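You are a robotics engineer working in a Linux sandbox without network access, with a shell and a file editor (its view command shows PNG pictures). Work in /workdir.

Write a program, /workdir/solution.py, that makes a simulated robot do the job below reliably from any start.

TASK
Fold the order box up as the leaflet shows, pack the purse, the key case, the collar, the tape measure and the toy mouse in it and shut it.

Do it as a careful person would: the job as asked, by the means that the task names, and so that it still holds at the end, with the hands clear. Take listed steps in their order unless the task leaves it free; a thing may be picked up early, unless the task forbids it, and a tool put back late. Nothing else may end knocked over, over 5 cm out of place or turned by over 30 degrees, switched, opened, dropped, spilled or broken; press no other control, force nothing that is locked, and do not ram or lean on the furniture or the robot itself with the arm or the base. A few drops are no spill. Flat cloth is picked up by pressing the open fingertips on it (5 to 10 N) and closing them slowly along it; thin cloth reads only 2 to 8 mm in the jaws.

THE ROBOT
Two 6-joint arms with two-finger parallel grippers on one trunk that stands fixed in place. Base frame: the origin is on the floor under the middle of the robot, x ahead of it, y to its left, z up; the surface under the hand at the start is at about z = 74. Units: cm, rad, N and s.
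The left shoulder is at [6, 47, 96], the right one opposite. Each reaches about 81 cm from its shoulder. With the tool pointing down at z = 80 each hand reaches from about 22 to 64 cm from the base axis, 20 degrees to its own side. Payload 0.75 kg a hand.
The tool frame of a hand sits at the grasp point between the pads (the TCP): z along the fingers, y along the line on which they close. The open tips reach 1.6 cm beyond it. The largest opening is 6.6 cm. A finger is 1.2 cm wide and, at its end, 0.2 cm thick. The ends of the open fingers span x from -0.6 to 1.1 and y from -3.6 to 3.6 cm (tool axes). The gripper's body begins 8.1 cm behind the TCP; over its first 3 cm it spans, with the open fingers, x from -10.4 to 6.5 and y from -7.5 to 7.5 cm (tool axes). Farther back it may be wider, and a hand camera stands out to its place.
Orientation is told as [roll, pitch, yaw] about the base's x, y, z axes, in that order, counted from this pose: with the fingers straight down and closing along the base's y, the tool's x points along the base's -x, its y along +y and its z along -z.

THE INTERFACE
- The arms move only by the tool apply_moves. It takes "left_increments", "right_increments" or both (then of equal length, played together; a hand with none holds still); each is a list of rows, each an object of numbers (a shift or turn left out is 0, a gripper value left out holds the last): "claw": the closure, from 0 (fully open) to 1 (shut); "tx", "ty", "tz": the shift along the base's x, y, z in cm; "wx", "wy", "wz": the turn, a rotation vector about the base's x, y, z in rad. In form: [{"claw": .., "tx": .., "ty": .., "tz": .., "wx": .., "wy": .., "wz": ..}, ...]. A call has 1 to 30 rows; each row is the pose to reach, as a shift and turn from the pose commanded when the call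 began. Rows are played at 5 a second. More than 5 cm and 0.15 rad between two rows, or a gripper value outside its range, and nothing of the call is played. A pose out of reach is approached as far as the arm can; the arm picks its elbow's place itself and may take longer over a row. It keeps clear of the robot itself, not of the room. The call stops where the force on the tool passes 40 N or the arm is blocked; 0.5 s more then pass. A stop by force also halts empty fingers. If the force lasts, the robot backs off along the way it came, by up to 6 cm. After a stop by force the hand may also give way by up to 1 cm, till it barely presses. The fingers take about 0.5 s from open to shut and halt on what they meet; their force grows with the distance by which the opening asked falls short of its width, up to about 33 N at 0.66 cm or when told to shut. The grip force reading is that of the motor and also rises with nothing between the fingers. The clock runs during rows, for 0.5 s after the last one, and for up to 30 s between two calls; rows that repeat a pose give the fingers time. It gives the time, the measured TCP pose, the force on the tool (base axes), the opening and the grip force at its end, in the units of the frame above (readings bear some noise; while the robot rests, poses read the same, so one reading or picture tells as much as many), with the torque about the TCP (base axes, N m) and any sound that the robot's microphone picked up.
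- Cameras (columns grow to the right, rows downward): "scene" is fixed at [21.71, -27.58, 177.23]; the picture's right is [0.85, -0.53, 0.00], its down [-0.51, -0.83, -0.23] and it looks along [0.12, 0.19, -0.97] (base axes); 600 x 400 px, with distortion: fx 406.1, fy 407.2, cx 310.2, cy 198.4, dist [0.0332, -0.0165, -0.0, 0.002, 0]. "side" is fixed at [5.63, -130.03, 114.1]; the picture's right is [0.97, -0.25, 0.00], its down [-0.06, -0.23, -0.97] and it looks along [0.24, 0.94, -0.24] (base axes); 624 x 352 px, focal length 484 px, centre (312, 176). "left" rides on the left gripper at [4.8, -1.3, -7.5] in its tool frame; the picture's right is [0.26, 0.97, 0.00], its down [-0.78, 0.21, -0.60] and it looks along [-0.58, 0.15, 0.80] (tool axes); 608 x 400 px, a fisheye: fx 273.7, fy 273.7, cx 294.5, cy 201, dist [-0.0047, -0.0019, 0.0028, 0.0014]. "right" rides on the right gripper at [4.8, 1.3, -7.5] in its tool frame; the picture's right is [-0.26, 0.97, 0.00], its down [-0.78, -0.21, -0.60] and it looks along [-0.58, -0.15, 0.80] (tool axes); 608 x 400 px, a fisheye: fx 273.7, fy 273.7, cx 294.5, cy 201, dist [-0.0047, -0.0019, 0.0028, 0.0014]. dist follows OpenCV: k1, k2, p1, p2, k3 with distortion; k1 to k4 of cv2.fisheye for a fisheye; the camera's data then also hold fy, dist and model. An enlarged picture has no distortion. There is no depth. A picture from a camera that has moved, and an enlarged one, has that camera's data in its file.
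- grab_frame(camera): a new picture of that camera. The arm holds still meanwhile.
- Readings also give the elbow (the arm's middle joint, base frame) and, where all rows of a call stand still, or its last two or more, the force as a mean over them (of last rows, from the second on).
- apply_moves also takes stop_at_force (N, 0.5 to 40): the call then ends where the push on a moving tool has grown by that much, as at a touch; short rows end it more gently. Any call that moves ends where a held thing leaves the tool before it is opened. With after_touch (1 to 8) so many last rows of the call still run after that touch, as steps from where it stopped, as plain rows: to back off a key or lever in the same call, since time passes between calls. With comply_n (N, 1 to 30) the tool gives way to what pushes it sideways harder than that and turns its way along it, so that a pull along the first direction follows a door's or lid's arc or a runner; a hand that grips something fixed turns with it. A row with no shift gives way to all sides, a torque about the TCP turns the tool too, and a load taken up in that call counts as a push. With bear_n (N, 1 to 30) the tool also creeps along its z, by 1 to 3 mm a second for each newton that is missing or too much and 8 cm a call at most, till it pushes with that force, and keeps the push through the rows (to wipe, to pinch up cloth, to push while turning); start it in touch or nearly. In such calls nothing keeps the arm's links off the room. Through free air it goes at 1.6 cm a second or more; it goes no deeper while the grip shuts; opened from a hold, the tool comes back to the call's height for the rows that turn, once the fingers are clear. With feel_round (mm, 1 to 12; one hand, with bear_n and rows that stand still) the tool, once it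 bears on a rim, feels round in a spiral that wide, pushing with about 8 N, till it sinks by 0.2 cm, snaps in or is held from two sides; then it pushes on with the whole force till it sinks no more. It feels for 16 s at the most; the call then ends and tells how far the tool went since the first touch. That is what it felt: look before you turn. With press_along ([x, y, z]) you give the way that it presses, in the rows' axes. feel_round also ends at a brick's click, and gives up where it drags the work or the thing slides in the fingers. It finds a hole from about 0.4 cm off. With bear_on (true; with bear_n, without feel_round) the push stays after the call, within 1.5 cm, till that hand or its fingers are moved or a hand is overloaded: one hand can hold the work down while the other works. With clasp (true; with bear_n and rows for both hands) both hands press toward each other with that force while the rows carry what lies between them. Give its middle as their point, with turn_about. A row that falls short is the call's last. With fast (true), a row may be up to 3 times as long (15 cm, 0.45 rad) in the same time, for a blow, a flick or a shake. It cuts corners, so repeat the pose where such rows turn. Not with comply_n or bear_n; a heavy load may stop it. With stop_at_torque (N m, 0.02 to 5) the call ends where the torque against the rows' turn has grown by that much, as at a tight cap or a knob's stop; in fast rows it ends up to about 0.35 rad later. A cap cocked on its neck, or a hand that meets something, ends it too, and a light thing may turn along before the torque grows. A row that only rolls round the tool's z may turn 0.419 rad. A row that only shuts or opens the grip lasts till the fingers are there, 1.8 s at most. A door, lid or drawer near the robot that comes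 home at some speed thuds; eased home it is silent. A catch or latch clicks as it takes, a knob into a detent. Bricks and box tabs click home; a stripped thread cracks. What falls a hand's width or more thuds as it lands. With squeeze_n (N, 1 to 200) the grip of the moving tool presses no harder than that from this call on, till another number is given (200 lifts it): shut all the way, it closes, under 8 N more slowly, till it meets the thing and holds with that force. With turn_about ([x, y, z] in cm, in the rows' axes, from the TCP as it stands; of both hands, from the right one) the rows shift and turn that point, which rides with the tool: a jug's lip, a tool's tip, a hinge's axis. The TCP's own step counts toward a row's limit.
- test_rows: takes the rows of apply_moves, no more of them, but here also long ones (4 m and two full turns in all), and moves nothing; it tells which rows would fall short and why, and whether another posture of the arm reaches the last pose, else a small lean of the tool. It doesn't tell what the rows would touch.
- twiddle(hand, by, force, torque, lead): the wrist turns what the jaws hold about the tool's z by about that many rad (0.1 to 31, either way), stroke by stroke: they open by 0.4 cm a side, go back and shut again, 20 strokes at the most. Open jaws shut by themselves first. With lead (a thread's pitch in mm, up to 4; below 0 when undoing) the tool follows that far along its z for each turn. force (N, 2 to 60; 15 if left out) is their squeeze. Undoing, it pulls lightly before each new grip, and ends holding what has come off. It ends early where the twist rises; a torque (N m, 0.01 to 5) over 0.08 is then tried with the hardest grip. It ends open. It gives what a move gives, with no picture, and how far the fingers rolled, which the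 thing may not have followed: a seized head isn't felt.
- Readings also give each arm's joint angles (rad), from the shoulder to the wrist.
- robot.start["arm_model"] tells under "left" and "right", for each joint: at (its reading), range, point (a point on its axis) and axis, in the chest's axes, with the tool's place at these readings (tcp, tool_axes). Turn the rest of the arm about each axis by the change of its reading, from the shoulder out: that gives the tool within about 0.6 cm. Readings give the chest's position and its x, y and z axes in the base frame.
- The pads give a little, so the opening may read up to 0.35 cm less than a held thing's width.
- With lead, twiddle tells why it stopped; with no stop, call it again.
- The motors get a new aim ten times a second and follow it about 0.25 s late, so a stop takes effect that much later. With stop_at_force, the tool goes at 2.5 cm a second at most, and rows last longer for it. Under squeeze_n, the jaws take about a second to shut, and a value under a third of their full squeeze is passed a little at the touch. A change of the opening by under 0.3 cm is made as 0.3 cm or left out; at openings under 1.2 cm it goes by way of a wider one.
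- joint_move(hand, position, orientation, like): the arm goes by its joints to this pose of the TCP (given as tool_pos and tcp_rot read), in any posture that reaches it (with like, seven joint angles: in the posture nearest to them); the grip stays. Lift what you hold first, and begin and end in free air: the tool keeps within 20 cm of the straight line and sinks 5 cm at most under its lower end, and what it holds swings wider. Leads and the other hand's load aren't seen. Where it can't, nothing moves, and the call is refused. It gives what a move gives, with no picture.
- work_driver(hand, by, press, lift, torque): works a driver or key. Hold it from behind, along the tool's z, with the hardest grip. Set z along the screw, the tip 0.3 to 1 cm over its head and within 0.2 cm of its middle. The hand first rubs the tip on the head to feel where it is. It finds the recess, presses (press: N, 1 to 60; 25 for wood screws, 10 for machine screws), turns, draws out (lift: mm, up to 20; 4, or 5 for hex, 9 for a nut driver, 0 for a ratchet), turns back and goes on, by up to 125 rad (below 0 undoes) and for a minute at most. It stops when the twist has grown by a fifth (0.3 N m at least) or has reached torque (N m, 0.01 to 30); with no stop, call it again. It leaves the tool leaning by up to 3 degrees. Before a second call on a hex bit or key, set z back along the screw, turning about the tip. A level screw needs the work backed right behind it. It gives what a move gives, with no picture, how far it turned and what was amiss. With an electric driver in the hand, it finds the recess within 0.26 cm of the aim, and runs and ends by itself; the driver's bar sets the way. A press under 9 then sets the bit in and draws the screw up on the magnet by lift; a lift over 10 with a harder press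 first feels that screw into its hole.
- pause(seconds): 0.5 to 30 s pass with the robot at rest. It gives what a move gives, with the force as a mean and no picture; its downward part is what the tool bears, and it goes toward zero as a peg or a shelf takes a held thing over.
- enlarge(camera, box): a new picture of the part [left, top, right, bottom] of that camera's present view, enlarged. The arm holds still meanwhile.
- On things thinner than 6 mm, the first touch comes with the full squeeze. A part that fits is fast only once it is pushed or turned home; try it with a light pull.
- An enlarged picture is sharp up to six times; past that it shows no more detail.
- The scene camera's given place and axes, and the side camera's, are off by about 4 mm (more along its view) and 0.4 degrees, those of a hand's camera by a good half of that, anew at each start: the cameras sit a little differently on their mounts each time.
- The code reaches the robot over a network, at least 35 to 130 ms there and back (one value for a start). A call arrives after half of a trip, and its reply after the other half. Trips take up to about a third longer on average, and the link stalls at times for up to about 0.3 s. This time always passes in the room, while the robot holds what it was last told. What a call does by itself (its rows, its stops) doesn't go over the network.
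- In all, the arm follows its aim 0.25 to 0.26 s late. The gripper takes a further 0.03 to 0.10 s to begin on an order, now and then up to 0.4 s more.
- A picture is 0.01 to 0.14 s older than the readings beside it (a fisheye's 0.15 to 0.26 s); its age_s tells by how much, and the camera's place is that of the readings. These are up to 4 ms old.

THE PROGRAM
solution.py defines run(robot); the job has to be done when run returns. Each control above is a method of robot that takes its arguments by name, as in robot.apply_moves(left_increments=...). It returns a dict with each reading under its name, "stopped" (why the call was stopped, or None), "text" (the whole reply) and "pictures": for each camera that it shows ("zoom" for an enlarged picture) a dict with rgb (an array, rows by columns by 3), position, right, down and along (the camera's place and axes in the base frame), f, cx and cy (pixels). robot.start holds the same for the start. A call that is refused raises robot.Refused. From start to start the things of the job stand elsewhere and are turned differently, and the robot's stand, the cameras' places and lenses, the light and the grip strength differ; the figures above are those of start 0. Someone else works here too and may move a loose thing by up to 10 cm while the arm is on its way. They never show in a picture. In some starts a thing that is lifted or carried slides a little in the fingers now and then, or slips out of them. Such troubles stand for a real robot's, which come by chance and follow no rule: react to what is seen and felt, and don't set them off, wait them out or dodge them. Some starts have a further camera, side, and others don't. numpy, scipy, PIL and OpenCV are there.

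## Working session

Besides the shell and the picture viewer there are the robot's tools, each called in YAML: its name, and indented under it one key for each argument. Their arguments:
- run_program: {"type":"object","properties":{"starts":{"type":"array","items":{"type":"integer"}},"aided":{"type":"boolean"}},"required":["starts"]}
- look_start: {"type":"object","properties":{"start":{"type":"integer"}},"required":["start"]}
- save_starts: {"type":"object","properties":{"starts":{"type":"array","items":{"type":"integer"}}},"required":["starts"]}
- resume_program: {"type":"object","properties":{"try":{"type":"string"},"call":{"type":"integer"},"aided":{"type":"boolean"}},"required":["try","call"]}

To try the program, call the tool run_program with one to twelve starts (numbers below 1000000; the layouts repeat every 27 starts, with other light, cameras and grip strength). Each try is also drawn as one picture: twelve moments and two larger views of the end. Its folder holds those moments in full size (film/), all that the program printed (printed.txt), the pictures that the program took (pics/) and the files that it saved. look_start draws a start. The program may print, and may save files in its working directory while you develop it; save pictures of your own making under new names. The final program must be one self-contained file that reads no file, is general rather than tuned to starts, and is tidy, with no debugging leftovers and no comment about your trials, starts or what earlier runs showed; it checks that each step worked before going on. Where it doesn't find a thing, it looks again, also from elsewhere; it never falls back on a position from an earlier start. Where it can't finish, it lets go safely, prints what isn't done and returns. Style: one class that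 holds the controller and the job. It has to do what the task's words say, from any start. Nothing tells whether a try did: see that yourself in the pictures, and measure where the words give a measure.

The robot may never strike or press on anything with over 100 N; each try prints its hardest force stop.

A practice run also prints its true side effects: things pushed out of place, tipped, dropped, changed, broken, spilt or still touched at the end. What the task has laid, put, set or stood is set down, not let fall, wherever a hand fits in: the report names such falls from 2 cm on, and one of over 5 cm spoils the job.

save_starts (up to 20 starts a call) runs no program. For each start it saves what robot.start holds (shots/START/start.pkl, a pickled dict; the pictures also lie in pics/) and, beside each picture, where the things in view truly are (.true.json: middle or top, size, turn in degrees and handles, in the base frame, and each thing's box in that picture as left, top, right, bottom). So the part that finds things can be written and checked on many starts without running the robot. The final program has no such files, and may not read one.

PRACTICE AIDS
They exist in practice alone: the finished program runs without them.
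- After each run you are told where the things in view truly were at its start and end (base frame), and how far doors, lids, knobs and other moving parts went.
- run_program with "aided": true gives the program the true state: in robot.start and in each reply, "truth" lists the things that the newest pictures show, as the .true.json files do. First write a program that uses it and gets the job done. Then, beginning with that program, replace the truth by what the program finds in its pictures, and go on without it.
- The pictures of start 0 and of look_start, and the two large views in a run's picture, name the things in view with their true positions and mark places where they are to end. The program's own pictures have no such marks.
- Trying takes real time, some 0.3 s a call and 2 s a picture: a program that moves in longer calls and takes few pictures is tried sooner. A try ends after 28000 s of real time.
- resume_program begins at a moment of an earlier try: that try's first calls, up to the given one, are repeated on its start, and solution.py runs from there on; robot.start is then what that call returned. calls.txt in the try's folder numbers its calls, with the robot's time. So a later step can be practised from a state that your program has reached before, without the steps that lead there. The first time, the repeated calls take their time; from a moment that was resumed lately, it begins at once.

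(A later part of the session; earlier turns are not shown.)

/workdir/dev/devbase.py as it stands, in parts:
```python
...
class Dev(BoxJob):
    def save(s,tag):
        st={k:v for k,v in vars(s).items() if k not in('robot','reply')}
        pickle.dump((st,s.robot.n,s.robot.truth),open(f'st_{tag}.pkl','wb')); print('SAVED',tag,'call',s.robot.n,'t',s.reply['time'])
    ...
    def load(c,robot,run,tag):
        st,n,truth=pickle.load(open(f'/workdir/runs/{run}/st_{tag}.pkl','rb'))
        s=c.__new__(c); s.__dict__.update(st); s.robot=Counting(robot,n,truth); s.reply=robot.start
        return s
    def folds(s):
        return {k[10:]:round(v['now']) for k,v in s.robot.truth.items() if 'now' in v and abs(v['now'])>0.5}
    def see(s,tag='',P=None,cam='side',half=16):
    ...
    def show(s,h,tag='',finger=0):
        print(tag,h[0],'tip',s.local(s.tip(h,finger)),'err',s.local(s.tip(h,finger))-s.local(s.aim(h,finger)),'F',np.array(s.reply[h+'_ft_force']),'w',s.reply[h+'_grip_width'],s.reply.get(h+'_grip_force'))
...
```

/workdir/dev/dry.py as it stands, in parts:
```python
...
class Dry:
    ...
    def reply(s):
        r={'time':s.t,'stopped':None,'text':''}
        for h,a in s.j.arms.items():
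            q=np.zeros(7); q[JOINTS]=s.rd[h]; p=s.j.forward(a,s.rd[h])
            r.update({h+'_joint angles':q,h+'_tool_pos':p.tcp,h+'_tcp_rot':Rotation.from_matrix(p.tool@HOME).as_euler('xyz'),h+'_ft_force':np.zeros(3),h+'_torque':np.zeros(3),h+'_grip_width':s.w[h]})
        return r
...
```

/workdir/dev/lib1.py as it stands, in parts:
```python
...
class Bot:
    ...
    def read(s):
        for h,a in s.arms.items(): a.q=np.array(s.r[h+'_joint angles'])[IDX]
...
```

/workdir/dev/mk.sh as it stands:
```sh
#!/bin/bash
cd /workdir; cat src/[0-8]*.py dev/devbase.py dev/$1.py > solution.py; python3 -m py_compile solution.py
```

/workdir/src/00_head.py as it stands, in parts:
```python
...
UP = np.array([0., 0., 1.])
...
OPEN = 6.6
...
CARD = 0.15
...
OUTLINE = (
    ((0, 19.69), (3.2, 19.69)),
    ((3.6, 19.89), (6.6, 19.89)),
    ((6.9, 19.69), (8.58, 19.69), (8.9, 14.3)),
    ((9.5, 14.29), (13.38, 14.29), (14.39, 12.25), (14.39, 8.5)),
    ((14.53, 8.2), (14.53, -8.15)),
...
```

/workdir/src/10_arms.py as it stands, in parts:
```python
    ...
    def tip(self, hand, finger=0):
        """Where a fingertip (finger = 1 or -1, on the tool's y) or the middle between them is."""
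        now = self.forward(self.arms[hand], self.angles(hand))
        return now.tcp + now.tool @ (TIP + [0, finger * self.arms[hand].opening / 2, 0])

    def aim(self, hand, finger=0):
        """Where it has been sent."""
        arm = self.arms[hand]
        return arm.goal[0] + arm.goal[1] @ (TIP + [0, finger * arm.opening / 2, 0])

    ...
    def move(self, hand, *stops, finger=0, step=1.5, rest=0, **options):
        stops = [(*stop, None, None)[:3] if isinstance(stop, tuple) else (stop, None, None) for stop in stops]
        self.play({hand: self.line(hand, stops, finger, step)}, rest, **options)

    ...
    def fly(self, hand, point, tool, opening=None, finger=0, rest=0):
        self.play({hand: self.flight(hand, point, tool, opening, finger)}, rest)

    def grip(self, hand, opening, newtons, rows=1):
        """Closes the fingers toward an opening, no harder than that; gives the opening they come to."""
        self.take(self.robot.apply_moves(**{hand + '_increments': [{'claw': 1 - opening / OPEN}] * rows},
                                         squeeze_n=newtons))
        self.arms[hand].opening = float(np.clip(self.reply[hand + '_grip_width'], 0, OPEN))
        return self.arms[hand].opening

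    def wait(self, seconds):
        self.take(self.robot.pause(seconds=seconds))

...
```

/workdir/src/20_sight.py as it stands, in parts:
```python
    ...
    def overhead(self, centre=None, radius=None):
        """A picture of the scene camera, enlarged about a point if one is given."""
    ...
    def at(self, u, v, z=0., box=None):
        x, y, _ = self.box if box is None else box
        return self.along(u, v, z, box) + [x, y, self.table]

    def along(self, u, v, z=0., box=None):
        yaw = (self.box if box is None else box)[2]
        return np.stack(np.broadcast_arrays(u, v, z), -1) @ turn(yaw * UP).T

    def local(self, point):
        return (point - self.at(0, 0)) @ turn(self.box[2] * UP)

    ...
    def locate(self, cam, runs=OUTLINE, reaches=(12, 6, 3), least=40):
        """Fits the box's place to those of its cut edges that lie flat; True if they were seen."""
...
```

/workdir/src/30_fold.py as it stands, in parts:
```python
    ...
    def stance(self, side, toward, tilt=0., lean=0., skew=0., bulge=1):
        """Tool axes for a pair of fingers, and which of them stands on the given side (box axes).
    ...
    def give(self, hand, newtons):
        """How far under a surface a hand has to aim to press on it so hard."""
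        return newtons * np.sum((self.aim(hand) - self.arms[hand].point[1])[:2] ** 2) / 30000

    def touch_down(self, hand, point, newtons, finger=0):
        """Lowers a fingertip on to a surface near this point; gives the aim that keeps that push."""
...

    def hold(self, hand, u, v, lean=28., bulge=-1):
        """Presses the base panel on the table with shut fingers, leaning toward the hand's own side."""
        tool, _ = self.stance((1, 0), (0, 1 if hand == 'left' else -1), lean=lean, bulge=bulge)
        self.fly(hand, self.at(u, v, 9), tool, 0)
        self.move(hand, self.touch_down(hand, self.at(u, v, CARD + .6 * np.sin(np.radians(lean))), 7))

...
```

resume_program:
  try: "023_start4"
  call: 42
  aided: true

```text
start 4: the program ran to its end; ended at 193 s after 80 calls; force stops 0; side effects: none; picture: runs/027_start4/film.png
truly, at the start (base frame, cm): order box middle [42.6, -7.2, 74.1], turned 177.0 degrees; purse middle [69.6, 16.9, 74.9], turned -94.0 degrees; order box inside top [42.6, -7.3, 74.2], turned 177.0 degrees; key case middle [57.1, 29.5, 74.9], turned 137.0 degrees; collar middle [30.9, 17.4, 74.8], turned 144.0 degrees; tape measure middle [48.4, 18.5, 74.8], turned -140.0 degrees; toy mouse middle [58.8, 14.4, 74.9], turned -17.0 degrees; brass paw type middle [33.8, 30.0, 75.1], turned -90.0 degrees; brass e type middle [41.8, 30.0, 75.1], turned -90.0 degrees; brass h type middle [33.8, 35.5, 75.1], turned -90.0 degrees; brass s type middle [49.8, 30.0, 75.1], turned -90.0 degrees; order box right side middle [30.8, -6.6, 74.1], turned to 0.0 degrees (shut 90.0, open 0.0); thumb nut middle [33.8, 44.0, 74.8], turned -90.0 degrees; order box right front ear middle [31.4, 4.5, 74.1], turned to -0.0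 degrees (shut 90.0, open 0.0); order box front wall middle [43.2, 4.0, 74.1], turned to -0.0 degrees (shut 90.0, open 0.0); order box wall top middle [43.3, 6.9, 74.1], turned to -0.0 degrees (shut 90.0, open 0.0)
truly, at the end (base frame, cm): order box middle [40.4, -9.9, 74.1], turned -176.0 degrees; purse middle [69.6, 16.9, 74.9], turned -94.0 degrees; order box inside top [40.4, -10.0, 74.2], turned -176.0 degrees; key case middle [57.1, 29.5, 74.9], turned 137.0 degrees; collar middle [30.9, 17.4, 74.8], turned 144.0 degrees; tape measure middle [48.4, 18.5, 74.8], turned -140.0 degrees; toy mouse middle [58.8, 14.4, 74.9], turned -17.0 degrees; order box left lid wing middle [52.8, -31.4, 74.1], turned to 0.5 degrees (shut 90.0, open 0.0); order box lid middle [41.9, -31.8, 74.1], turned to 0.1 degrees (shut 90.0, open 0.0); order box left back ear middle [52.9, -20.1, 74.2], turned to 0.0 degrees (shut 90.0, open 0.0); order box lid flap middle [42.7, -42.2, 74.1], turned to 1.1 degrees (shut 90.0, open 0.0); order box back wall middle [41.2, -21.0, 74.1], turned to -0.1 degrees (shut 90.0, open 0.0); order box right lid wing middle [31.1, -33.0, 74.1], turned to 0.9 degrees (shut 90.0, open 0.0); order box left side middle [52.2, -9.1, 74.1], turned to 0.8 degrees (shut 90.0, open 0.0); order box right back ear middle [29.4, -21.8, 74.1], turned to 0.1 degrees (shut 90.0, open 0.0); thumb nut middle [33.8, 44.0, 74.8], turned -90.0 degrees
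truly, parts that move: order box right side turns from 90 (shut) to 0 (open) degrees: 0 at the start, 0 to 0.5 on the way, 0.4 at the end; order box right front ear turns from 90 (shut) to 0 (open) degrees: -0 at the start, -0 to 0.3 on the way, 0.3 at the end; order box front wall turns from 90 (shut) to 0 (open) degrees: -0 at the start, -0 to 0.3 on the way, 0.1 at the end; order box wall top turns from 90 (shut) to 0 (open) degrees: -0 at the start, -0 to 0.9 on the way, 0.6 at the end; order box lid flap turns from 90 (shut) to 0 (open) degrees: 0.2 at the start, 0.2 to 1.2 on the way, 1.1 at the end; order box right lid wing turns from 90 (shut) to 0 (open) degrees: 0.3 at the start, 0.3 to 0.9 on the way, 0.9 at the end; order box right back ear turns from 90 (shut) to 0 (open) degrees: 0 at the start, 0 to 0.1 on the way, 0.1 at the end; order box back wall turns from 90 (shut) to 0 (open) degrees: -0 at the start, -0.4 to 0.1 on the way, -0.1 at the end
-9.3 -1.1 10.6] w 5.15 0.1
    [39.9, -10.2, 74.1] 4 0 {'wall top': 1, 'lid flap': 1, 'left side': 1}
  tilt -30 r tip [  0.52 -28.55   0.15] err [0.52 0.39 0.39] F [-7.3 -3.1  8.1] w 5.14 0.1
    [39.9, -10.2, 74.1] 4 0 {'wall top': 1, 'lid flap': 1, 'left side': 1}
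  free [39.9, -10.1, 74.1] 4 0 {'wall top': 1, 'lid flap': 1, 'left side': 1}
refit True [ 0.12 -0.24  0.21]
near wing
  down in r tip [ -7.17 -21.95   0.27] err [0.28 0.05 0.26] F [ 5.   2.5 21.9] w 6.59 0.1
  down out r tip [-13.77 -21.95   0.05] err [0.28 0.05 0.19] F [ 5.   2.5 21.9] w 6.59 0.1
  grip in r tip [ -7.54 -21.9    0.25] err [0.12 0.1  0.24] F [-2.9 -1.  18.7] w 6.17 4.0
  grip out r tip [-13.71 -21.89   0.07] err [0.12 0.11 0.2 ] F [-2.9 -1.  18.7] w 6.17 4.0
  tilt -5 r tip [ -7.27 -21.85   0.24] err [0.4  0.15 0.23] F [-7.4 -2.7  7.6] w 5.36 0.1
    [39.8, -10.1, 74.1] 4 0 {'wall top': 1, 'lid flap': 1, 'left side': 1, 'right lid wing': 1}
  tilt -15 r tip [ -7.32 -21.91   0.2 ] err [0.34 0.09 0.2 ] F [-6.4 -3.8  4.9] w 5.38 0.1
    [39.8, -10.1, 74.1] 4 0 {'wall top': 1, 'lid flap': 1, 'left side': 1, 'right lid wing': 1}
  tilt -30 r tip [ -7.36 -21.87   0.2 ] err [0.3  0.13 0.19] F [-7.2 -3.   4.5] w 5.38 0.0
    [39.8, -10.1, 74.1] 4 0 {'wall top': 1, 'lid flap': 1, 'left side': 1, 'right lid wing': 1}
  free [39.9, -10.0, 74.1] 4 0 {'wall top': 1, 'lid flap': 1, 'left side': 1, 'right lid wing': 1}
refit True [ 0.08  0.07 -0.06]
far wing
  down in r tip [  7.57 -22.06   0.29] err [ 0.12 -0.06  0.79] F [-1.2 -0.2 18.4] w 6.59 1.6
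  down out r tip [ 14.17 -22.04   0.17] err [ 0.12 -0.04  0.82] F [-1.2 -0.2 18.4] w 6.59 1.6
  grip in r tip [  7.59 -22.02   0.2 ] err [-0.01 -0.02  0.71] F [-1.  -0.9 19.2] w 6.3 3.5
  grip out r tip [ 13.89 -22.     0.07] err [-0.01 -0.    0.72] F [-1.  -0.9 19.2] w 6.3 3.5
  tilt -5 r tip [  7.77 -21.9    0.27] err [0.17 0.1  0.78] F [8.6 3.1 3.6] w 5.35 1.3
    [40.4, -10.0, 74.1] 4 0 {'wall top': 1, 'lid flap': 1, 'left side': 1, 'right lid wing': 1}
  tilt -15 r tip [  7.86 -21.86   0.19] err [0.26 0.14 0.69] F [7.6 2.5 2.2] w 5.33 0.0
    [40.5, -10.0, 74.1] 4 0 {'wall top': 1, 'lid flap': 1, 'left side': 1, 'right lid wing': 1}
  tilt -30 r tip [  7.98 -21.88   0.06] err [0.38 0.12 0.57] F [ 6.7  2.2 -1.9] w 5.28 0.1
    [40.6, -10.0, 74.1] 5 0 {'wall top': 1, 'lid flap': 1, 'left side': 1, 'right lid wing': 1}
  free [40.4, -9.9, 74.1] 4 0 {'wall top': 1, 'lid flap': 1, 'left side': 1, 'right lid wing': 1}
refit True [0.43 0.14 0.28]
```

```bash
cd /workdir; head -42 runs/027_start4/printed.txt | cut -c1-130; python3 dev/mont.py 027 3 0.7 0 1 2 5 6 7
```

```text
near
  down in r tip [-8.31 -1.81  0.34] err [0.02 0.19 0.59] F [-11.1 -17.8  18.8] w 6.59 0.2
  down out r tip [-14.91  -1.86   0.16] err [0.02 0.14 0.56] F [-11.1 -17.8  18.8] w 6.59 0.2
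  grip in r tip [-8.4  -1.73  0.29] err [0.03 0.27 0.54] F [ -9.  -12.6  20.4] w 6.4 3.6
  grip out r tip [-14.79  -1.85   0.12] err [0.04 0.15 0.52] F [ -9.  -12.6  20.4] w 6.4 3.6
  tilt -5 r tip [-7.97 -1.68  0.3 ] err [0.46 0.32 0.55] F [-3.8 -5.9  7.7] w 5.36 0.2
    [39.6, -10.0, 74.1] 4 0 {'wall top': 1}
  tilt -15 r tip [-8.   -1.65  0.25] err [0.43 0.35 0.5 ] F [-5.8 -8.4  7.9] w 5.35 0.1
    [39.6, -10.0, 74.1] 4 0 {'wall top': 1}
  tilt -30 r tip [-8.01 -1.68  0.21] err [0.42 0.32 0.46] F [-7.  -6.3  6. ] w 5.33 0.1
    [39.6, -10.0, 74.1] 4 0 {'wall top': 1}
  free [39.7, -10.0, 74.1] 4 0 {'wall top': 1}
refit True [ 0.08  0.33 -0.12]
far
  down in r tip [ 8.65 -3.92  0.43] err [0.32 0.08 1.07] F [-0.1 -1.5 14.9] w 6.59 0.2
  down out r tip [15.25 -3.93  0.35] err [0.32 0.07 1.14] F [-0.1 -1.5 14.9] w 6.59 0.2
  grip in r tip [ 9.52 -3.78  0.43] err [0.58 0.22 1.09] F [ 3.   0.6 10.7] w 5.38 5.4
  grip out r tip [14.9  -3.87  0.38] err [0.58 0.13 1.16] F [ 3.   0.6 10.7] w 5.38 5.4
  tilt -5 r tip [ 9.38 -3.74  0.43] err [0.44 0.26 1.08] F [12.1  6.3  1.9] w 5.19 0.1
    [40.1, -9.8, 74.1] 4 0 {'wall top': 1, 'left side': 1}
  tilt -15 r tip [ 9.39 -3.7   0.47] err [0.45 0.3  1.13] F [9.5 5.5 1.9] w 5.19 0.0
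    [40.1, -9.8, 74.1] 4 0 {'wall top': 1, 'left side': 1}
  tilt -30 r tip [ 9.38 -3.6   0.51] err [0.44 0.4  1.16] F [7.3 4.4 2. ] w 5.17 0.0
    [40.1, -9.8, 74.1] 4 0 {'wall top': 1, 'left side': 1}
  free [39.7, -9.9, 74.1] 4 0 {'wall top': 1, 'left side': 1}
refit True [ 0.04  0.15 -0.14]
flap
  down in r tip [  0.27 -28.68   0.24] err [0.27 0.02 0.48] F [-12.5  -2.9  14. ] w 6.55 0.0
  down out r tip [  0.32 -35.28   0.09] err [0.32 0.02 0.48] F [-12.5  -2.9  14. ] w 6.55 0.0
  grip in r tip [  0.31 -28.81   0.19] err [0.31 0.13 0.44] F [-8.6 -0.4 15.9] w 6.12 3.9
  grip out r tip [  0.4  -34.92   0.06] err [0.4  0.13 0.44] F [-8.6 -0.4 15.9] w 6.12 3.9
  tilt -5 r tip [  0.43 -28.58   0.21] err [0.43 0.36 0.45] F [-5.4  1.1  9.8] w 5.19 0.8
    [39.9, -10.2, 74.1] 4 0 {'wall top': 1, 'lid flap': 1, 'left side': 1}
  tilt -15 r tip [  0.45 -28.56   0.15] err [0.45 0.38 0.4 ] F [-9.3 -1.1 10.6] w 5.15 0.1
    [39.9, -10.2, 74.1] 4 0 {'wall top': 1, 'lid flap': 1, 'left side': 1}
  tilt -30 r tip [  0.52 -28.55   0.15] err [0.52 0.39 0.39] F [-7.3 -3.1  8.1] w 5.14 0.1
    [39.9, -10.2, 74.1] 4 0 {'wall top': 1, 'lid flap': 1, 'left side': 1}
  free [39.9, -10.1, 74.1] 4 0 {'wall top': 1, 'lid flap': 1, 'left side': 1}
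refit True [ 0.12 -0.24  0.21]
near wing
  down in r tip [ -7.17 -21.95   0.27] err [0.28 0.05 0.26] F [ 5.   2.5 21.9] w 6.59 0.1
  down out r tip [-13.77 -21.95   0.05] err [0.28 0.05 0.19] F [ 5.   2.5 21.9] w 6.59 0.1
/workdir/runs/027_start4 6
```

View /workdir/dev/v.png

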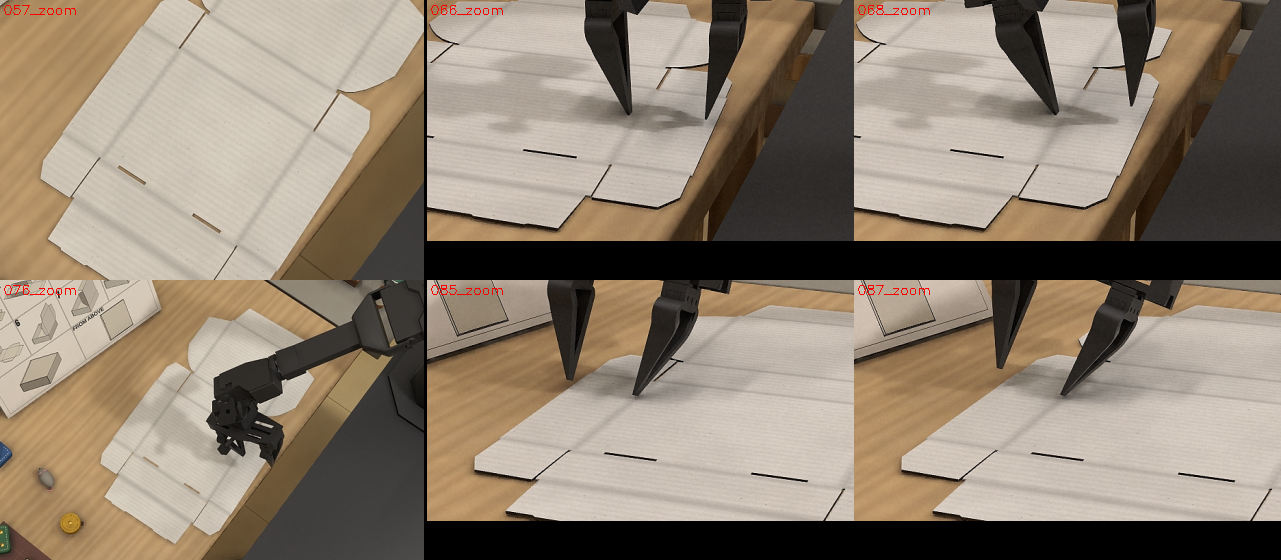

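```bash
cd /workdir; sed -n '/^def run(robot)/,$p' runs/022_start4/solution.py; cat runs/022_start4/printed.txt | cut -c1-150 | head -50; echo; cat runs/024_start4/printed.txt | cut -c1-150 | head -20
```

```text
def run(robot):
    j=Dev.load(robot,'021_start4','a'); at=j.at
    T,_=grasp(j,(1,0),(0,1),0,25,0)
    j.fly('left',at(5,3,10),T,0); j.move('left',at(5,3,1),step=3); j.move('left',at(5,3,-1.2),step=.5); j.show('left','hold')
    j.see('held',cam='scene',half=30,P=at(0,-7))
    if not getattr(j,'dry',0): b=j.box.copy(); print(j.locate(j.overhead(at(0,-7),30)),j.box-b)
    j.save('h')
    first=True
    for (tilt,lean,skew,w,press,push,step) in [(4,12,8,6.6,.8,.6,.5),(4,12,8,6.6,.4,.3,.5),(4,0,0,6.6,.8,.6,.5),(0,0,0,0,.8,.6,.5),(0,12,8,0,.8,.6,.5),(4,12,8,6.6,.8,1.2,.5),(15,12,8,6.6,.8,.6,.5),(4,12,8,6.6,.8,.6,.1),(4,20,15,6.6,.8,.6,.5)]:
        T,f=grasp(j,(-1,0),(0,-1),tilt,lean,skew); e=-14.53-(0.2 if w==0 else 0)
        if first: j.fly('right',at(e-1,1,8),T,w,f); first=False
        j.move('right',(at(e-1,1,1.5),T,w),finger=f,step=2)
        j.move('right',at(e-1,1,-press),at(e+push,1,-press),finger=f,step=.5); j.show('right','  in',f)
        j.move('right',at(e+push,1,.75),finger=f,step=step); j.show('right','  up',f)
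        j.see(str((tilt,lean,skew,w,press,push,step)),at(-13,1,1),half=6)
        j.move('right',at(e-1,1,.75),finger=f,step=1)
Traceback (most recent call last):
  File "solution.py", line 562, in run
    j.fly('left',at(5,3,10),T,0); j.move('left',at(5,3,1),step=3); j.move('left',at(5,3,-1.2),step=.5); j.show('left','hold')
    ~~~~~^^^^^^^^^^^^^^^^^^^^^^^
  File "solution.py", line 288, in fly
    self.play({hand: self.flight(hand, point, tool, opening, finger)}, rest)
                     ~~~~~~~~~~~^^^^^^^^^^^^^^^^^^^^^^^^^^^^^^^^^^^^
  File "solution.py", line 275, in flight
    raise Trouble(f'the {hand} hand does not reach {tcp.round(1)}')
<run_path>.Trouble: the left hand does not reach [48.2 -3.4 85.3]

hold l tip [ 0.02 -0.47  0.52] err [ 0.02 -0.47  1.05] F [-10.4  15.8  12. ] w 0.0
refit True [ 0.14 -0.41 -0.01]
flap
  in r tip [  0.24 -35.03   0.12] err [ 0.24 -1.23  0.42] F [-7.3 -9.3  6.1] w 6.59
  radius 4.71 of 4.6
  lifted [39.9, -10.2, 74.1] 3 0 {'wall top': 1, 'lid': 6}
  over [39.8, -8.4, 74.1] 3 0 {'wall top': 1, 'lid flap': 110}
  free [39.8, -8.4, 74.1] 3 0 {'wall top': 1, 'lid flap': 65}
refit True [ 0.06  2.36 -0.61]
near wing
NOTE 60 ['stops so far: 1, the hardest at 40 N', 'stopped in row 7 (right hand): the force on the tool passed its limit at 40 N (the readings are from
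Traceback (most recent call last):
  File "solution.py", line 625, in run
    print('near wing'); j.fold_over('right',(-8.8,-21),(-1,0),(0,-1),4.65,push=.6,angle=160); refit()
                        ~~~~~~~~~~~^^^^^^^^^^^^^^^^^^^^^^^^^^^^^^^^^^^^^^^^^^^^^^^^^^^^^^^^^
  File "solution.py", line 562, in fold_over
```

```bash
cd /workdir; sed -n '/^def run(robot)/,$p' runs/023_start4/solution.py; cat runs/023_start4/printed.txt | cut -c1-150 | head -50; cat runs/023_start4/calls.txt | sed -n 40,52p | cut -c1-200
```

```text
def run(robot):
    j=Dev.load(robot,'021_start4','a'); at=j.at; dry=getattr(j,'dry',0)
    for k in range(2):
        j.shift_blank(np.array([39.5,-11,np.radians(5)])); j.park(*HANDS)
        if not dry: j.find_blank(); print(j.locate(j.overhead(at(0,-7),30)),j.box,np.degrees(j.box[2]))
        j.see('shifted',cam='scene')
        if np.abs((j.box-[39.5,-11,np.radians(5)])*[1,1,30]).max()<1: break
    j.save('s')
    T,_=j.stance((1,0),(0,1),0,30,0,-1)
    j.fly('left',at(3,4,8),T,0); j.move('left',at(3,4,1),step=3); j.move('left',at(3,4,-1.2),step=.5); j.show('left','hold')
    if not dry: b=j.box.copy(); print(j.locate(j.overhead(at(0,-7),30)),j.box-b)
    j.save('h')
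    first=True
    for (tilt,lean,skew,w,press,push,step) in [(4,12,8,6.6,.8,.6,.5),(4,12,8,6.6,.4,.3,.5),(4,0,0,6.6,.8,.6,.5),(0,0,0,0,.8,.6,.5),(0,12,8,0,.8,.6,.5),(4,12,8,6.6,.8,1.2,.5),(15,12,8,6.6,.8,.6,.5),(4,12,8,6.6,.8,.6,.1),(4,20,15,6.6,.8,.6,.5)]:
        T,f=j.stance((0,-1),(1,0),tilt,lean,skew); e=-34.7-(0.2 if w==0 else 0)
        if first: j.fly('right',at(2,e-1,8),T,w,f); first=False
        j.move('right',(at(2,e-.8,1.5),T,w),finger=f,step=2)
        j.move('right',at(2,e-.8,-press),at(2,e+push,-press),finger=f,step=.5); j.show('right','  in',f)
        j.move('right',at(2,e+push,.65),finger=f,step=step); j.show('right','  up',f)
        j.see(str((tilt,lean,skew,w,press,push,step)),at(2,e,1),half=5)
        j.move('right',at(2,e-.8,.65),finger=f,step=1)
True [ 40.   -10.19   0.07] 3.9518661696889845
shifted [39.6, -10.4, 74.1] 4 0 {'wall top': 1}
SAVED s call 42 t 80.1
hold l tip [3.29 3.32 0.58] err [ 0.29 -0.68  1.78] F [-10.3  14.4  15.5] w 0.0
True [ 0.33 -0.59 -0.  ]
SAVED h call 46 t 88.0
  in r tip [  2.07 -35.41   0.17] err [ 0.07 -1.31  0.97] F [-19.9 -12.7  23.3] w 6.59
  up r tip [  2.18 -34.99   0.52] err [ 0.18 -0.89 -0.13] F [ 2.8 -9.  -7. ] w 6.59
(4, 12, 8, 6.6, 0.8, 0.6, 0.5) [40.0, -11.1, 74.1] 4 0 {'wall top': 1, 'lid': 1}
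  in r tip [  2.19 -35.35   0.12] err [ 0.19 -0.95  0.52] F [-13.4  -9.9  13.8] w 6.59
  up r tip [  1.98 -35.11   0.48] err [-0.02 -0.71 -0.17] F [ 9.9 -4.9 -7.4] w 6.59
(4, 12, 8, 6.6, 0.4, 0.3, 0.5) [40.0, -11.1, 74.1] 3 0 {'wall top': 1, 'lid': 1}
  in r tip [  2.   -35.46   0.06] err [ 0.   -1.36  0.86] F [-23.7 -14.4  25.4] w 6.59
  up r tip [  2.27 -34.97   0.57] err [ 0.27 -0.87 -0.08] F [ 2.5 -7.5 -7.8] w 6.59
(4, 0, 0, 6.6, 0.8, 0.6, 0.5) [40.1, -11.1, 74.1] 3 0 {'wall top': 1, 'lid': 1}
  in r tip [  1.87 -35.78   0.  ] err [-0.13 -1.48  0.8 ] F [ -9.5 -13.5  29.1] w 0.0
  up r tip [  2.26 -35.19   0.61] err [ 0.26 -0.89 -0.04] F [ 2.5 -7.2 -7.6] w 0.0
(0, 0, 0, 0, 0.8, 0.6, 0.5) [40.1, -11.1, 74.1] 3 0 {'wall top': 1, 'lid flap': 1, 'lid': 1}
  in r tip [  2.48 -35.71   0.15] err [ 0.48 -1.41  0.95] F [-10.9 -12.   22.1] w 0.0
  up r tip [  2.17 -35.27   0.53] err [ 0.17 -0.97 -0.12] F [10.  -7.3 -7.7] w 0.0
(0, 12, 8, 0, 0.8, 0.6, 0.5) [40.1, -11.1, 74.1] 3 0 {'wall top': 1, 'lid flap': 3}
  in r tip [  1.82 -35.29   0.15] err [-0.18 -1.79  0.95] F [-24.8 -16.2  26.6] w 6.59
  up r tip [  2.06 -35.08   0.52] err [ 0.06 -1.58 -0.13] F [  0.4 -11.3  -7.6] w 6.59
(4, 12, 8, 6.6, 0.8, 1.2, 0.5) [40.2, -11.1, 74.1] 3 0 {'wall top': 1, 'lid flap': 1, 'lid': 1}
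  in r tip [  2.11 -35.48   0.21] err [ 0.11 -1.38  1.01] F [  4.9 -11.6  10.1] w 6.59
  up r tip [  1.84 -35.08   0.45] err [-0.16 -0.98 -0.2 ] F [ 4.8 -7.2 -7.9] w 6.59
(15, 12, 8, 6.6, 0.8, 0.6, 0.5) [40.1, -11.0, 74.1] 3 0 {'wall top': 1, 'lid flap': 1}
  in r tip [  2.01 -35.48   0.15] err [ 0.01 -1.38  0.95] F [-18.3 -12.2  24.7] w 6.59
  up r tip [  1.99 -35.03   0.45] err [-0.01 -0.93 -0.2 ] F [10.  -8.  -7.4] w 6.59
(4, 12, 8, 6.6, 0.8, 0.6, 0.1) [40.2, -11.0, 74.1] 3 0 {'wall top': 1, 'lid flap': 1, 'lid': 1}
  in r tip [  2.   -35.48   0.22] err [-0.   -1.38  1.02] F [-18.3 -11.8  22. ] w 6.59
  up r tip [  2.07 -35.14   0.49] err [ 0.07 -1.04 -0.16] F [ 9.2 -6.7 -7.8] w 6.59
(4, 20, 15, 6.6, 0.8, 0.6, 0.5) [40.2, -11.0, 74.1] 3 0 {'wall top': 1, 'lid flap': 1}
40 80.2 s grab_frame
41 80.4 s enlarge
42 80.5 s enlarge
43 85.1 s apply_moves
44 86.5 s apply_moves
45 88.0 s apply_moves
46 88.1 s enlarge
47 90.9 s apply_moves
48 92.5 s apply_moves
49 94.6 s apply_moves
50 95.8 s apply_moves
51 95.9 s enlarge
52 97.0 s apply_moves
```

```bash
cd /workdir; cat > dev/x2.py <<'E'
def run(robot):
    j=Dev.load(robot,'023_start4','s'); at=j.at; dry=getattr(j,'dry',0)
    def refit(runs=OUTLINE):
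        if not dry: b=j.box.copy(); j.locate(j.overhead(at(0,-7),30),runs); print('refit',(j.box-b)*[1,1,57])
    def st(hand,f,tag): print(tag,'in',j.local(j.tip(hand,-f)),'out',j.local(j.tip(hand,f)),j.reply[hand+'_grip_width'],j.reply.get(hand+'_grip_force'))
    def crack(hand,hinge,side,toward,width,lean=0,gap=.4,squeeze=4,press=9):
        tool=lambda t:j.stance(side,toward,t,lean)[0]
        f=j.stance(side,toward,0,lean)[1]
        H,out=at(*hinge,.6*np.sin(np.radians(lean))),j.along(*side)
        P=H+(width+gap)*out
        j.fly(hand,P+8*UP,tool(3),OPEN,f)
        low=j.touch_down(hand,P,press,f); j.move(hand,low,finger=f); st(hand,f,'  down')
        j.grip(hand,5.,squeeze,2); st(hand,f,'  grip')
        mid=j.aim(hand)
        for a,b in ((3,1),(1,-1),(-1,-3)):
            j.move(hand,*[(mid,tool(t)) for t in np.arange(a,b-.01,-.33)]); st(hand,f,f'  tilt {b}')
        low=j.aim(hand,-f)+.15*UP
        for t in (-10,-30):
            j.move(hand,(low,tool(t)),finger=-f); j.see(f'   {t} {j.reply[hand+"_grip_width"]}',H,half=9)
        j.grip(hand,OPEN,200); j.move(hand,j.aim(hand)+2*out+6*UP,step=1); j.see('  free',H,half=9); refit()
    print('near'); crack('right',(-9.1,-2),(-1,0),(0,-1),5.43)
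    print('far'); crack('right',(9.1,-4),(1,0),(0,-1),5.43,20)
    print('flap'); crack('right',(0,-30.1),(0,-1),(1,0),4.6,gap=.4)
    print('near wing'); crack('right',(-8.8,-22),(-1,0),(0,-1),4.65,gap=.4)
    print('far wing'); crack('right',(8.8,-22),(1,0),(0,-1),4.65,gap=.4)
E
python3 - <<'E'
s=open('/workdir/dev/devbase.py').read()
s=s.replace("if 'now' in v and abs(v['now'])>0.5}","if 'now' in v and abs(v['now'])>1.5}")
open('/workdir/dev/devbase.py','w').write(s)
E
dev/mk.sh x2; python3 dev/dry.py | grep  "!!\|dry\|Error"
```

```text
dry end t= 96.19999999999999
```

resume_program:
  try: "023_start4"
  call: 42
  aided: true

```text
start 4: the program ran to its end; ended at 194 s after 80 calls; force stops 0; side effects: none; picture: runs/028_start4/film.png
truly, at the start (base frame, cm): order box middle [42.6, -7.2, 74.1], turned 177.0 degrees; purse middle [69.6, 16.9, 74.9], turned -94.0 degrees; order box inside top [42.6, -7.3, 74.2], turned 177.0 degrees; key case middle [57.1, 29.5, 74.9], turned 137.0 degrees; collar middle [30.9, 17.4, 74.8], turned 144.0 degrees; tape measure middle [48.4, 18.5, 74.8], turned -140.0 degrees; toy mouse middle [58.8, 14.4, 74.9], turned -17.0 degrees; brass paw type middle [33.8, 30.0, 75.1], turned -90.0 degrees; brass e type middle [41.8, 30.0, 75.1], turned -90.0 degrees; brass h type middle [33.8, 35.5, 75.1], turned -90.0 degrees; brass s type middle [49.8, 30.0, 75.1], turned -90.0 degrees; order box right side middle [30.8, -6.6, 74.1], turned to 0.0 degrees (shut 90.0, open 0.0); thumb nut middle [33.8, 44.0, 74.8], turned -90.0 degrees; order box right front ear middle [31.4, 4.5, 74.1], turned to -0.0 degrees (shut 90.0, open 0.0); order box front wall middle [43.2, 4.0, 74.1], turned to -0.0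 degrees (shut 90.0, open 0.0); order box wall top middle [43.3, 6.9, 74.1], turned to -0.0 degrees (shut 90.0, open 0.0)
truly, at the end (base frame, cm): order box middle [40.2, -8.9, 74.1], turned -177.0 degrees; purse middle [69.6, 16.9, 74.9], turned -94.0 degrees; order box inside top [40.2, -9.0, 74.2], turned -177.0 degrees; key case middle [57.1, 29.5, 74.9], turned 137.0 degrees; collar middle [30.9, 17.4, 74.8], turned 144.0 degrees; tape measure middle [48.4, 18.5, 74.8], turned -140.0 degrees; toy mouse middle [58.8, 14.4, 74.9], turned -17.0 degrees; order box left lid wing middle [52.2, -30.7, 74.1], turned to 0.4 degrees (shut 90.0, open 0.0); order box left back ear middle [52.5, -19.4, 74.1], turned to 0.1 degrees (shut 90.0, open 0.0); order box lid middle [41.3, -30.8, 74.1], turned to 0.0 degrees (shut 90.0, open 0.0); order box lid flap middle [41.8, -41.2, 74.1], turned to 0.6 degrees (shut 90.0, open 0.0); order box back wall middle [40.7, -20.1, 74.1], turned to -0.0 degrees (shut 90.0, open 0.0); order box left side middle [52.0, -8.3, 74.1], turned to 0.1 degrees (shut 90.0, open 0.0); order box right lid wing middle [30.4, -31.8, 74.1], turned to 0.7 degrees (shut 90.0, open 0.0); order box right back ear middle [29.0, -20.6, 74.1], turned to 0.4 degrees (shut 90.0, open 0.0); thumb nut middle [33.8, 44.0, 74.8], turned -90.0 degrees
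truly, parts that move: order box right side turns from 90 (shut) to 0 (open) degrees: 0 at the start, 0 to 4.4 on the way, 0.4 at the end; order box right front ear turns from 90 (shut) to 0 (open) degrees: -0 at the start, -0 to 0.3 on the way, 0.3 at the end; order box front wall turns from 90 (shut) to 0 (open) degrees: -0 at the start, -0 to 0.2 on the way, 0 at the end; order box wall top turns from 90 (shut) to 0 (open) degrees: -0 at the start, -0 to 0.9 on the way, 0.6 at the end; order box lid flap turns from 90 (shut) to 0 (open) degrees: 0.2 at the start, 0.2 to 0.7 on the way, 0.6 at the end; order box right lid wing turns from 90 (shut) to 0 (open) degrees: 0.3 at the start, 0 to 5.4 on the way, 0.7 at the end; order box right back ear turns from 90 (shut) to 0 (open) degrees: 0 at the start, 0 to 0.5 on the way, 0.4 at the end; order box back wall turns from 90 (shut) to 0 (open) degrees: -0 at the start, -0.2 to 0.1 on the way, -0 at the end
near
  down in [-8.42 -1.78  0.57] out [-15.01  -1.88   0.2 ] 6.59 0.3
  grip in [-8.68 -1.8   0.44] out [-15.1   -1.99   0.12] 6.43 3.9
  tilt 1 in [-8.28 -1.64  0.34] out [-14.71  -1.64   0.19] 5.53 5.4
  tilt -1 in [-8.26 -1.59  0.33] out [-14.69  -1.59   0.38] 5.52 4.6
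  tilt -3 in [-8.22 -1.68  0.29] out [-14.64  -1.68   0.57] 5.52 4.4
   -10 5.05 [39.8, -10.2, 74.1] 3 0 {}
   -30 5.03 [39.8, -10.2, 74.1] 3 0 {}
  free [40.1, -10.2, 74.1] 3 0 {}
refit [ 0.42  0.15 -0.43]
far
  down in [ 8.76 -3.92  0.61] out [15.35 -3.93  0.34] 6.5 0.1
  grip in [ 9.68 -3.93  0.48] out [14.96 -3.94  0.31] 5.28 3.4
  tilt 1 in [ 9.47 -3.84  0.42] out [14.75 -3.88  0.42] 5.03 3.5
  tilt -1 in [ 9.44 -3.87  0.43] out [14.72 -3.87  0.59] 4.91 0.0
  tilt -3 in [ 9.44 -3.81  0.51] out [14.7  -3.81  0.87] 4.93 0.4
   -10 4.9 [40.3, -10.1, 74.1] 3 0 {}
   -30 4.89 [40.4, -10.0, 74.1] 3 0 {}
  free [39.8, -10.0, 74.1] 3 0 {}
refit [-0.22  0.18 -0.24]
flap
  down in [  0.32 -28.51   0.36] out [  0.3  -35.1    0.04] 6.57 0.1
  grip in [  0.28 -29.79   0.28] out [  0.29 -35.06   0.04] 5.28 3.7
  tilt 1 in [  0.29 -29.47   0.2 ] out [  0.3  -34.75   0.1 ] 4.9 0.0
  tilt -1 in [  0.35 -29.53   0.21] out [  0.35 -34.81   0.3 ] 4.89 0.1
  tilt -3 in [  0.37 -29.46   0.16] out [  0.39 -34.74   0.44] 4.89 0.1
   -10 4.87 [39.8, -9.7, 74.1] 3 0 {}
   -30 4.86 [39.8, -9.7, 74.1] 3 0 {}
  free [39.7, -9.2, 74.1] 3 0 {}
refit [-0.11  0.81  0.02]
near wing
  down in [ -7.18 -22.07   0.43] out [-13.77 -22.06   0.07] 6.59 1.6
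  grip in [ -7.4  -22.01   0.41] out [-13.73 -22.07   0.08] 6.34 5.2
  tilt 1 in [ -7.21 -21.87   0.25] out [-13.55 -21.89   0.1 ] 5.4 3.5
  tilt -1 in [ -7.11 -21.85   0.26] out [-13.45 -21.84   0.33] 5.39 3.2
  tilt -3 in [ -7.1  -21.84   0.2 ] out [-13.43 -21.84   0.5 ] 5.38 3.1
   -10 4.87 [40.2, -9.0, 74.1] 3 0 {}
   -30 4.89 [40.2, -9.0, 74.1] 3 0 {}
  free [40.5, -9.0, 74.1] 3 0 {}
refit [ 0.79  0.25 -0.09]
far wing
  down in [  7.34 -21.96   0.34] out [ 13.94 -21.98   0.03] 6.43 0.1
  grip in [  8.59 -21.98   0.21] out [ 13.69 -21.99   0.03] 5.1 1.8
  tilt 1 in [  8.49 -21.92   0.25] out [ 13.59 -21.93   0.25] 5.03 0.0
  tilt -1 in [  8.52 -21.93   0.24] out [ 13.61 -21.92   0.42] 5.05 0.0
  tilt -3 in [  8.55 -21.93   0.26] out [ 13.64 -21.95   0.6 ] 5.05 0.1
   -10 5.03 [40.6, -9.0, 74.1] 3 0 {}
   -30 5.01 [40.6, -9.0, 74.1] 3 0 {}
  free [40.2, -8.9, 74.1] 3 0 {}
refit [-0.31  0.05 -0.34]
```

```bash
cd /workdir; python3 - <<'E'
s=open('src/30_fold.py').read()
i=s.index('    def hold(self')
s=s[:i]+'''    def hold(self, hand, u, v, lean=30., bulge=-1, opening=OPEN, newtons=14):
        """Presses the base panel on the table with both fingertips, leaning toward the hand's own side."""
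        own = 1 if hand == 'left' else -1
        tool, _ = self.stance((1, 0), (0, own), lean=lean, bulge=bulge)
        spot = self.at(u, v, CARD + .1 + .6 * np.sin(np.radians(lean)))
        self.fly(hand, spot + 9 * UP, tool, opening)
        self.move(hand, spot + .8 * UP, step=3)
        self.move(hand, spot, spot + self.give(hand, newtons) * (self.along(0, own * lean / 80) - UP), step=.6)

    def fold_over(self, hand, hinge, side, toward, width, slide=0., push=1.1, more=.7, angle=150, dwell=4., lean=12., pin=0.):
        """Catches a flat panel by its cut edge, lifts it and lays it over, so that it stays standing."""
        def tool(tilt):
            return self.stance(side, toward, tilt, lean, skew=8)[0]

        def polar(radius, degrees, shift=0.):
            return hinge + shift * over + radius * (out * np.cos(np.radians(degrees)) + UP * np.sin(np.radians(degrees)))

        finger = self.stance(side, toward, 4, lean, skew=8)[1]
        hinge, out, over = self.at(*hinge, .6 * np.sin(np.radians(lean))), self.along(*side), self.along(*toward)
        self.fly(hand, polar(width + .7, 0) + 8 * UP, tool(4), OPEN, finger)
        low = self.touch_down(hand, polar(width + .7, 0), 7, finger)
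        self.show(hand, '  down', finger)
        self.move(hand, low, low - (.7 + push) * out, finger=finger, step=.5)
        self.show(hand, '  in', finger)
        hinge[2] = low[2] + self.give(hand, 7)
        lift = [(polar(width - push - more * min(1, degrees / 30), degrees), tool(4 - pin * .7 * min(degrees, 40 - degrees)))
                for degrees in (0, 3, 6, 12, 20, 30, 40)]
        self.move(hand, *lift, finger=finger, step=.5)
        print('  radius', np.linalg.norm(np.cross(self.tip(hand, finger) - hinge, over)).round(2), 'of', width)
        self.see('  lifted', hinge, half=9)
        reach = width - 1.2
        self.move(hand, polar(width - push - more, 55), polar(reach, 80, slide / 2), polar(reach, 105, slide),
                  polar(reach, 130, slide), polar(reach, angle, slide), finger=finger, step=1)
        self.see('  over', hinge, half=9)
        self.wait(dwell)
        self.move(hand, polar(reach, 120, slide), polar(width + 1.5, 100, slide), polar(width + 3, 90, slide), finger=finger, step=1.5)
        self.see('  free', hinge, half=9)
'''
open('src/30_fold.py','w').write(s)
E
cat > dev/x2.py <<'E'
def run(robot):
    j=Dev.load(robot,'023_start4','s'); at=j.at; dry=getattr(j,'dry',0)
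    def refit(runs=OUTLINE):
        if not dry: b=j.box.copy(); print('refit',j.locate(j.overhead(at(0,-7),30),runs),(j.box-b)*[1,1,57])
    j.hold('left',0,5,30,1); j.show('left','hold'); refit()
    print('flap'); j.fold_over('right',(0,-30.1),(0,-1),(1,0),4.6,angle=160,pin=1); refit()
    print('near wing'); j.fold_over('right',(-8.8,-22),(-1,0),(0,-1),4.65,angle=160); refit()
    print('far wing'); j.fold_over('right',(8.8,-22),(1,0),(0,-1),4.65,angle=160); refit()
    print('near'); j.fold_over('right',(-9.1,-3),(-1,0),(0,-1),5.43,slide=1); refit()
    print('far'); j.fold_over('right',(9.1,-3),(1,0),(0,-1),5.43,slide=1,lean=20); refit()
    j.save('w')
E
dev/mk.sh x2; python3 dev/dry.py | grep  "!!\|dry\|Error"
```

```text
dry end t= 98.20000000000002
```

resume_program:
  try: "023_start4"
  call: 42
  aided: true

```text
start 4: the program crashed; ended at 115 s after 20 calls; force stops 1, the hardest at 43 N; side effects: order box is still touched; picture: runs/029_start4/film.png
truly, at the start (base frame, cm): order box middle [42.6, -7.2, 74.1], turned 177.0 degrees; purse middle [69.6, 16.9, 74.9], turned -94.0 degrees; order box inside top [42.6, -7.3, 74.2], turned 177.0 degrees; key case middle [57.1, 29.5, 74.9], turned 137.0 degrees; collar middle [30.9, 17.4, 74.8], turned 144.0 degrees; tape measure middle [48.4, 18.5, 74.8], turned -140.0 degrees; toy mouse middle [58.8, 14.4, 74.9], turned -17.0 degrees; brass paw type middle [33.8, 30.0, 75.1], turned -90.0 degrees; brass e type middle [41.8, 30.0, 75.1], turned -90.0 degrees; brass h type middle [33.8, 35.5, 75.1], turned -90.0 degrees; brass s type middle [49.8, 30.0, 75.1], turned -90.0 degrees; order box right side middle [30.8, -6.6, 74.1], turned to 0.0 degrees (shut 90.0,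 open 0.0); thumb nut middle [33.8, 44.0, 74.8], turned -90.0 degrees; order box right front ear middle [31.4, 4.5, 74.1], turned to -0.0 degrees (shut 90.0, open 0.0); order box front wall middle [43.2, 4.0, 74.1], turned to -0.0 degrees (shut 90.0, open 0.0); order box wall top middle [43.3, 6.9, 74.1], turned to -0.0 degrees (shut 90.0, open 0.0)
truly, at the end (base frame, cm): order box middle [39.8, -10.3, 74.1], turned -176.0 degrees; purse middle [69.6, 16.9, 74.9], turned -94.0 degrees; order box inside top [39.8, -10.5, 74.2], turned -176.0 degrees; key case middle [57.1, 29.5, 74.9], turned 137.0 degrees; collar middle [30.9, 17.4, 74.8], turned 144.0 degrees; tape measure middle [48.4, 18.5, 74.8], turned -140.0 degrees; toy mouse middle [58.8, 14.4, 74.9], turned -17.0 degrees; order box right lid wing middle [30.6, -33.5, 74.1], turned to 0.3 degrees (shut 90.0, open 0.0); order box front wall middle [38.9, 0.8, 74.1], turned to 0.0 degrees (shut 90.0, open 0.0); order box wall top middle [38.7, 3.7, 74.1], turned to 0.9 degrees (shut 90.0, open 0.0); order box lid middle [41.4, -32.3, 74.1], turned to -0.0 degrees (shut 90.0, open 0.0); order box inner wall middle [38.5, 6.6, 74.2], turned to 0.0 degrees (shut 90.0, open 0.0); order box right back ear middle [28.9, -22.3, 74.1], turned to 0.0 degrees (shut 90.0, open 0.0); order box left front ear middle [50.7, 1.7, 74.1], turned to 0.1 degrees (shut 90.0, open 0.0); order box right front ear middle [27.2, -0.1, 74.1], turned to 0.1 degrees (shut 90.0, open 0.0); order box left side middle [51.6, -9.5, 74.1], turned to 0.1 degrees (shut 90.0, open 0.0)
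truly, parts that move: order box right side turns from 90 (shut) to 0 (open) degrees: 0 at the start, 0 to 0.1 on the way, 0.1 at the end; order box right front ear turns from 90 (shut) to 0 (open) degrees: -0 at the start, -0 to 0.1 on the way, 0.1 at the end; order box front wall turns from 90 (shut) to 0 (open) degrees: -0 at the start, -0 to -0 on the way, 0 at the end; order box wall top turns from 90 (shut) to 0 (open) degrees: -0 at the start, -0 to 0.9 on the way, 0.9 at the end; order box lid flap turns from 90 (shut) to 0 (open) degrees: 0.2 at the start, 0.2 to 161.3 on the way, 93.5 at the end; order box right lid wing turns from 90 (shut) to 0 (open) degrees: 0.3 at the start, 0.3 to 0.3 on the way, 0.3 at the end; order box inner wall turns from 90 (shut) to 0 (open) degrees: 0 at the start, 0 to 0 on the way, 0 at the end; order box left front ear turns from 90 (shut) to 0 (open) degrees: 0.1 at the start, 0.1 to 0.1 on the way, 0.1 at the end
hold l tip [0.15 4.87 0.52] err [ 0.15 -0.8   1.77] F [ 3.8 -3.7 18.7] w 6.59 0.1
refit True [ 0.03 -0.03  0.06]
flap
  down r tip [ -0.12 -35.41   0.19] err [-0.12 -0.01  0.25] F [-17.   -1.1  11.7] w 6.57 0.2
  in r tip [  0.05 -34.89   0.16] err [ 0.05 -1.29  0.28] F [ -8.3 -12.1   9.9] w 6.59 0.0
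  radius 4.77 of 4.6
  lifted [39.7, -10.3, 74.1] 4 0 {'lid flap': 31}
  over [39.8, -10.3, 74.1] 4 0 {'lid flap': 160}
  free [39.8, -10.3, 74.1] 4 0 {'lid flap': 94}
refit True [0.11 0.05 0.38]
near wing
  down r tip [-14.11 -22.01   0.19] err [ 0.04 -0.01  0.22] F [ 0.2 -1.3 12.4] w 6.59 0.1
NOTE 62 ['stops so far: 1, the hardest at 43 N', 'stopped in row 5 (right hand): the force on the tool passed its limit at 43 N (the readings are from after the stop); the commanded pose is now the measured one']
Traceback (most recent call last):
  File "solution.py", line 655, in run
    print('near wing'); j.fold_over('right',(-8.8,-22),(-1,0),(0,-1),4.65,angle=160); refit()
                        ~~~~~~~~~~~^^^^^^^^^^^^^^^^^^^^^^^^^^^^^^^^^^^^^^^^^^^^^^^^^
  File "solution.py", line 590, in fold_over
    self.move(hand, low, low - (.7 + push) * out, finger=finger, step=.5)
    ~~~~~~~~~^^^^^^^^^^^^^^^^^^^^^^^^^^^^^^^^^^^^^^^^^^^^^^^^^^^^^^^^^^^^
  File "solution.py", line 267, in move
    self.play({hand: self.line(hand, stops, finger, step)}, rest, **options)
    ~~~~~~~~~^^^^^^^^^^^^^^^^^^^^^^^^^^^^^^^^^^^^^^^^^^^^^^^^^^^^^^^^^^^^^^^
  File "solution.py", line 263, in play
    raise Trouble(f'a move was stopped: {self.reply["stopped"] or "out of reach"}')
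<run_path>.Trouble: a move was stopped: stopped in row 5 (right hand): the force on the tool passed its limit at 43 N (the readings are from after the stop); the commanded pose is now the measured one
```

```bash
cd /workdir; python3 - <<'E'
s=open('src/30_fold.py').read()
i=s.index('    def fold_over(self')
s=s[:i]+'''    def fold_over(self, hand, hinge, side, toward, width, slide=0., squeeze=3., angle=150, dwell=4., lean=12.):
        """Catches a flat panel by its cut edge, lifts it and lays it over, so that it stays standing."""
        def polar(radius, degrees, shift=0.):
            return hinge + shift * over + radius * (out * np.cos(np.radians(degrees)) + UP * np.sin(np.radians(degrees)))

        tool, finger = self.stance(side, toward, 3, lean, skew=6)
        hinge, out, over = self.at(*hinge, .6 * np.sin(np.radians(lean))), self.along(*side), self.along(*toward)
        self.fly(hand, polar(width + .5, 0) + 8 * UP, tool, OPEN, finger)
        low = self.touch_down(hand, polar(width + .5, 0), 5, finger)
        self.move(hand, low, finger=finger)
        self.show(hand, '  down', finger)
        start, sunk = self.aim(hand), self.give(hand, 5)
        hinge[2] = low[2] + sunk
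        self.grip(hand, 2.2, squeeze, 2)
        self.show(hand, '  in', finger)
        self.move(hand, *(start + (sunk + z) * UP for z in (-.1, -.05, 0, .05, .1, .2, .4)), start + (sunk + .4 * width) * UP, step=.5)
        self.grip(hand, 2.2, squeeze)
        self.show(hand, '  up', finger)
        self.see('  lifted', hinge, half=9)
        reach = width - 1.2
        self.move(hand, hinge + .5 * out + .7 * width * UP, hinge - .5 * out + .76 * width * UP, step=.6)
        self.grip(hand, 2.2, 200)
        self.see('  stands', hinge, half=9)
        self.move(hand, polar(reach, 105, slide), polar(reach, 130, slide), polar(reach, angle, slide), finger=finger, step=1)
        self.see('  over', hinge, half=9)
        self.wait(dwell)
        self.move(hand, polar(reach, 120, slide), polar(width + 1.5, 100, slide), polar(width + 3, 90, slide), finger=finger, step=1.5)
        self.see('  free', hinge, half=9)
'''
open('src/30_fold.py','w').write(s)
E
sed -i 's/,pin=1//' dev/x2.py
dev/mk.sh x2; python3 dev/dry.py | grep  "!!\|dry\|Error"
```

```text
dry end t= 115.6
```

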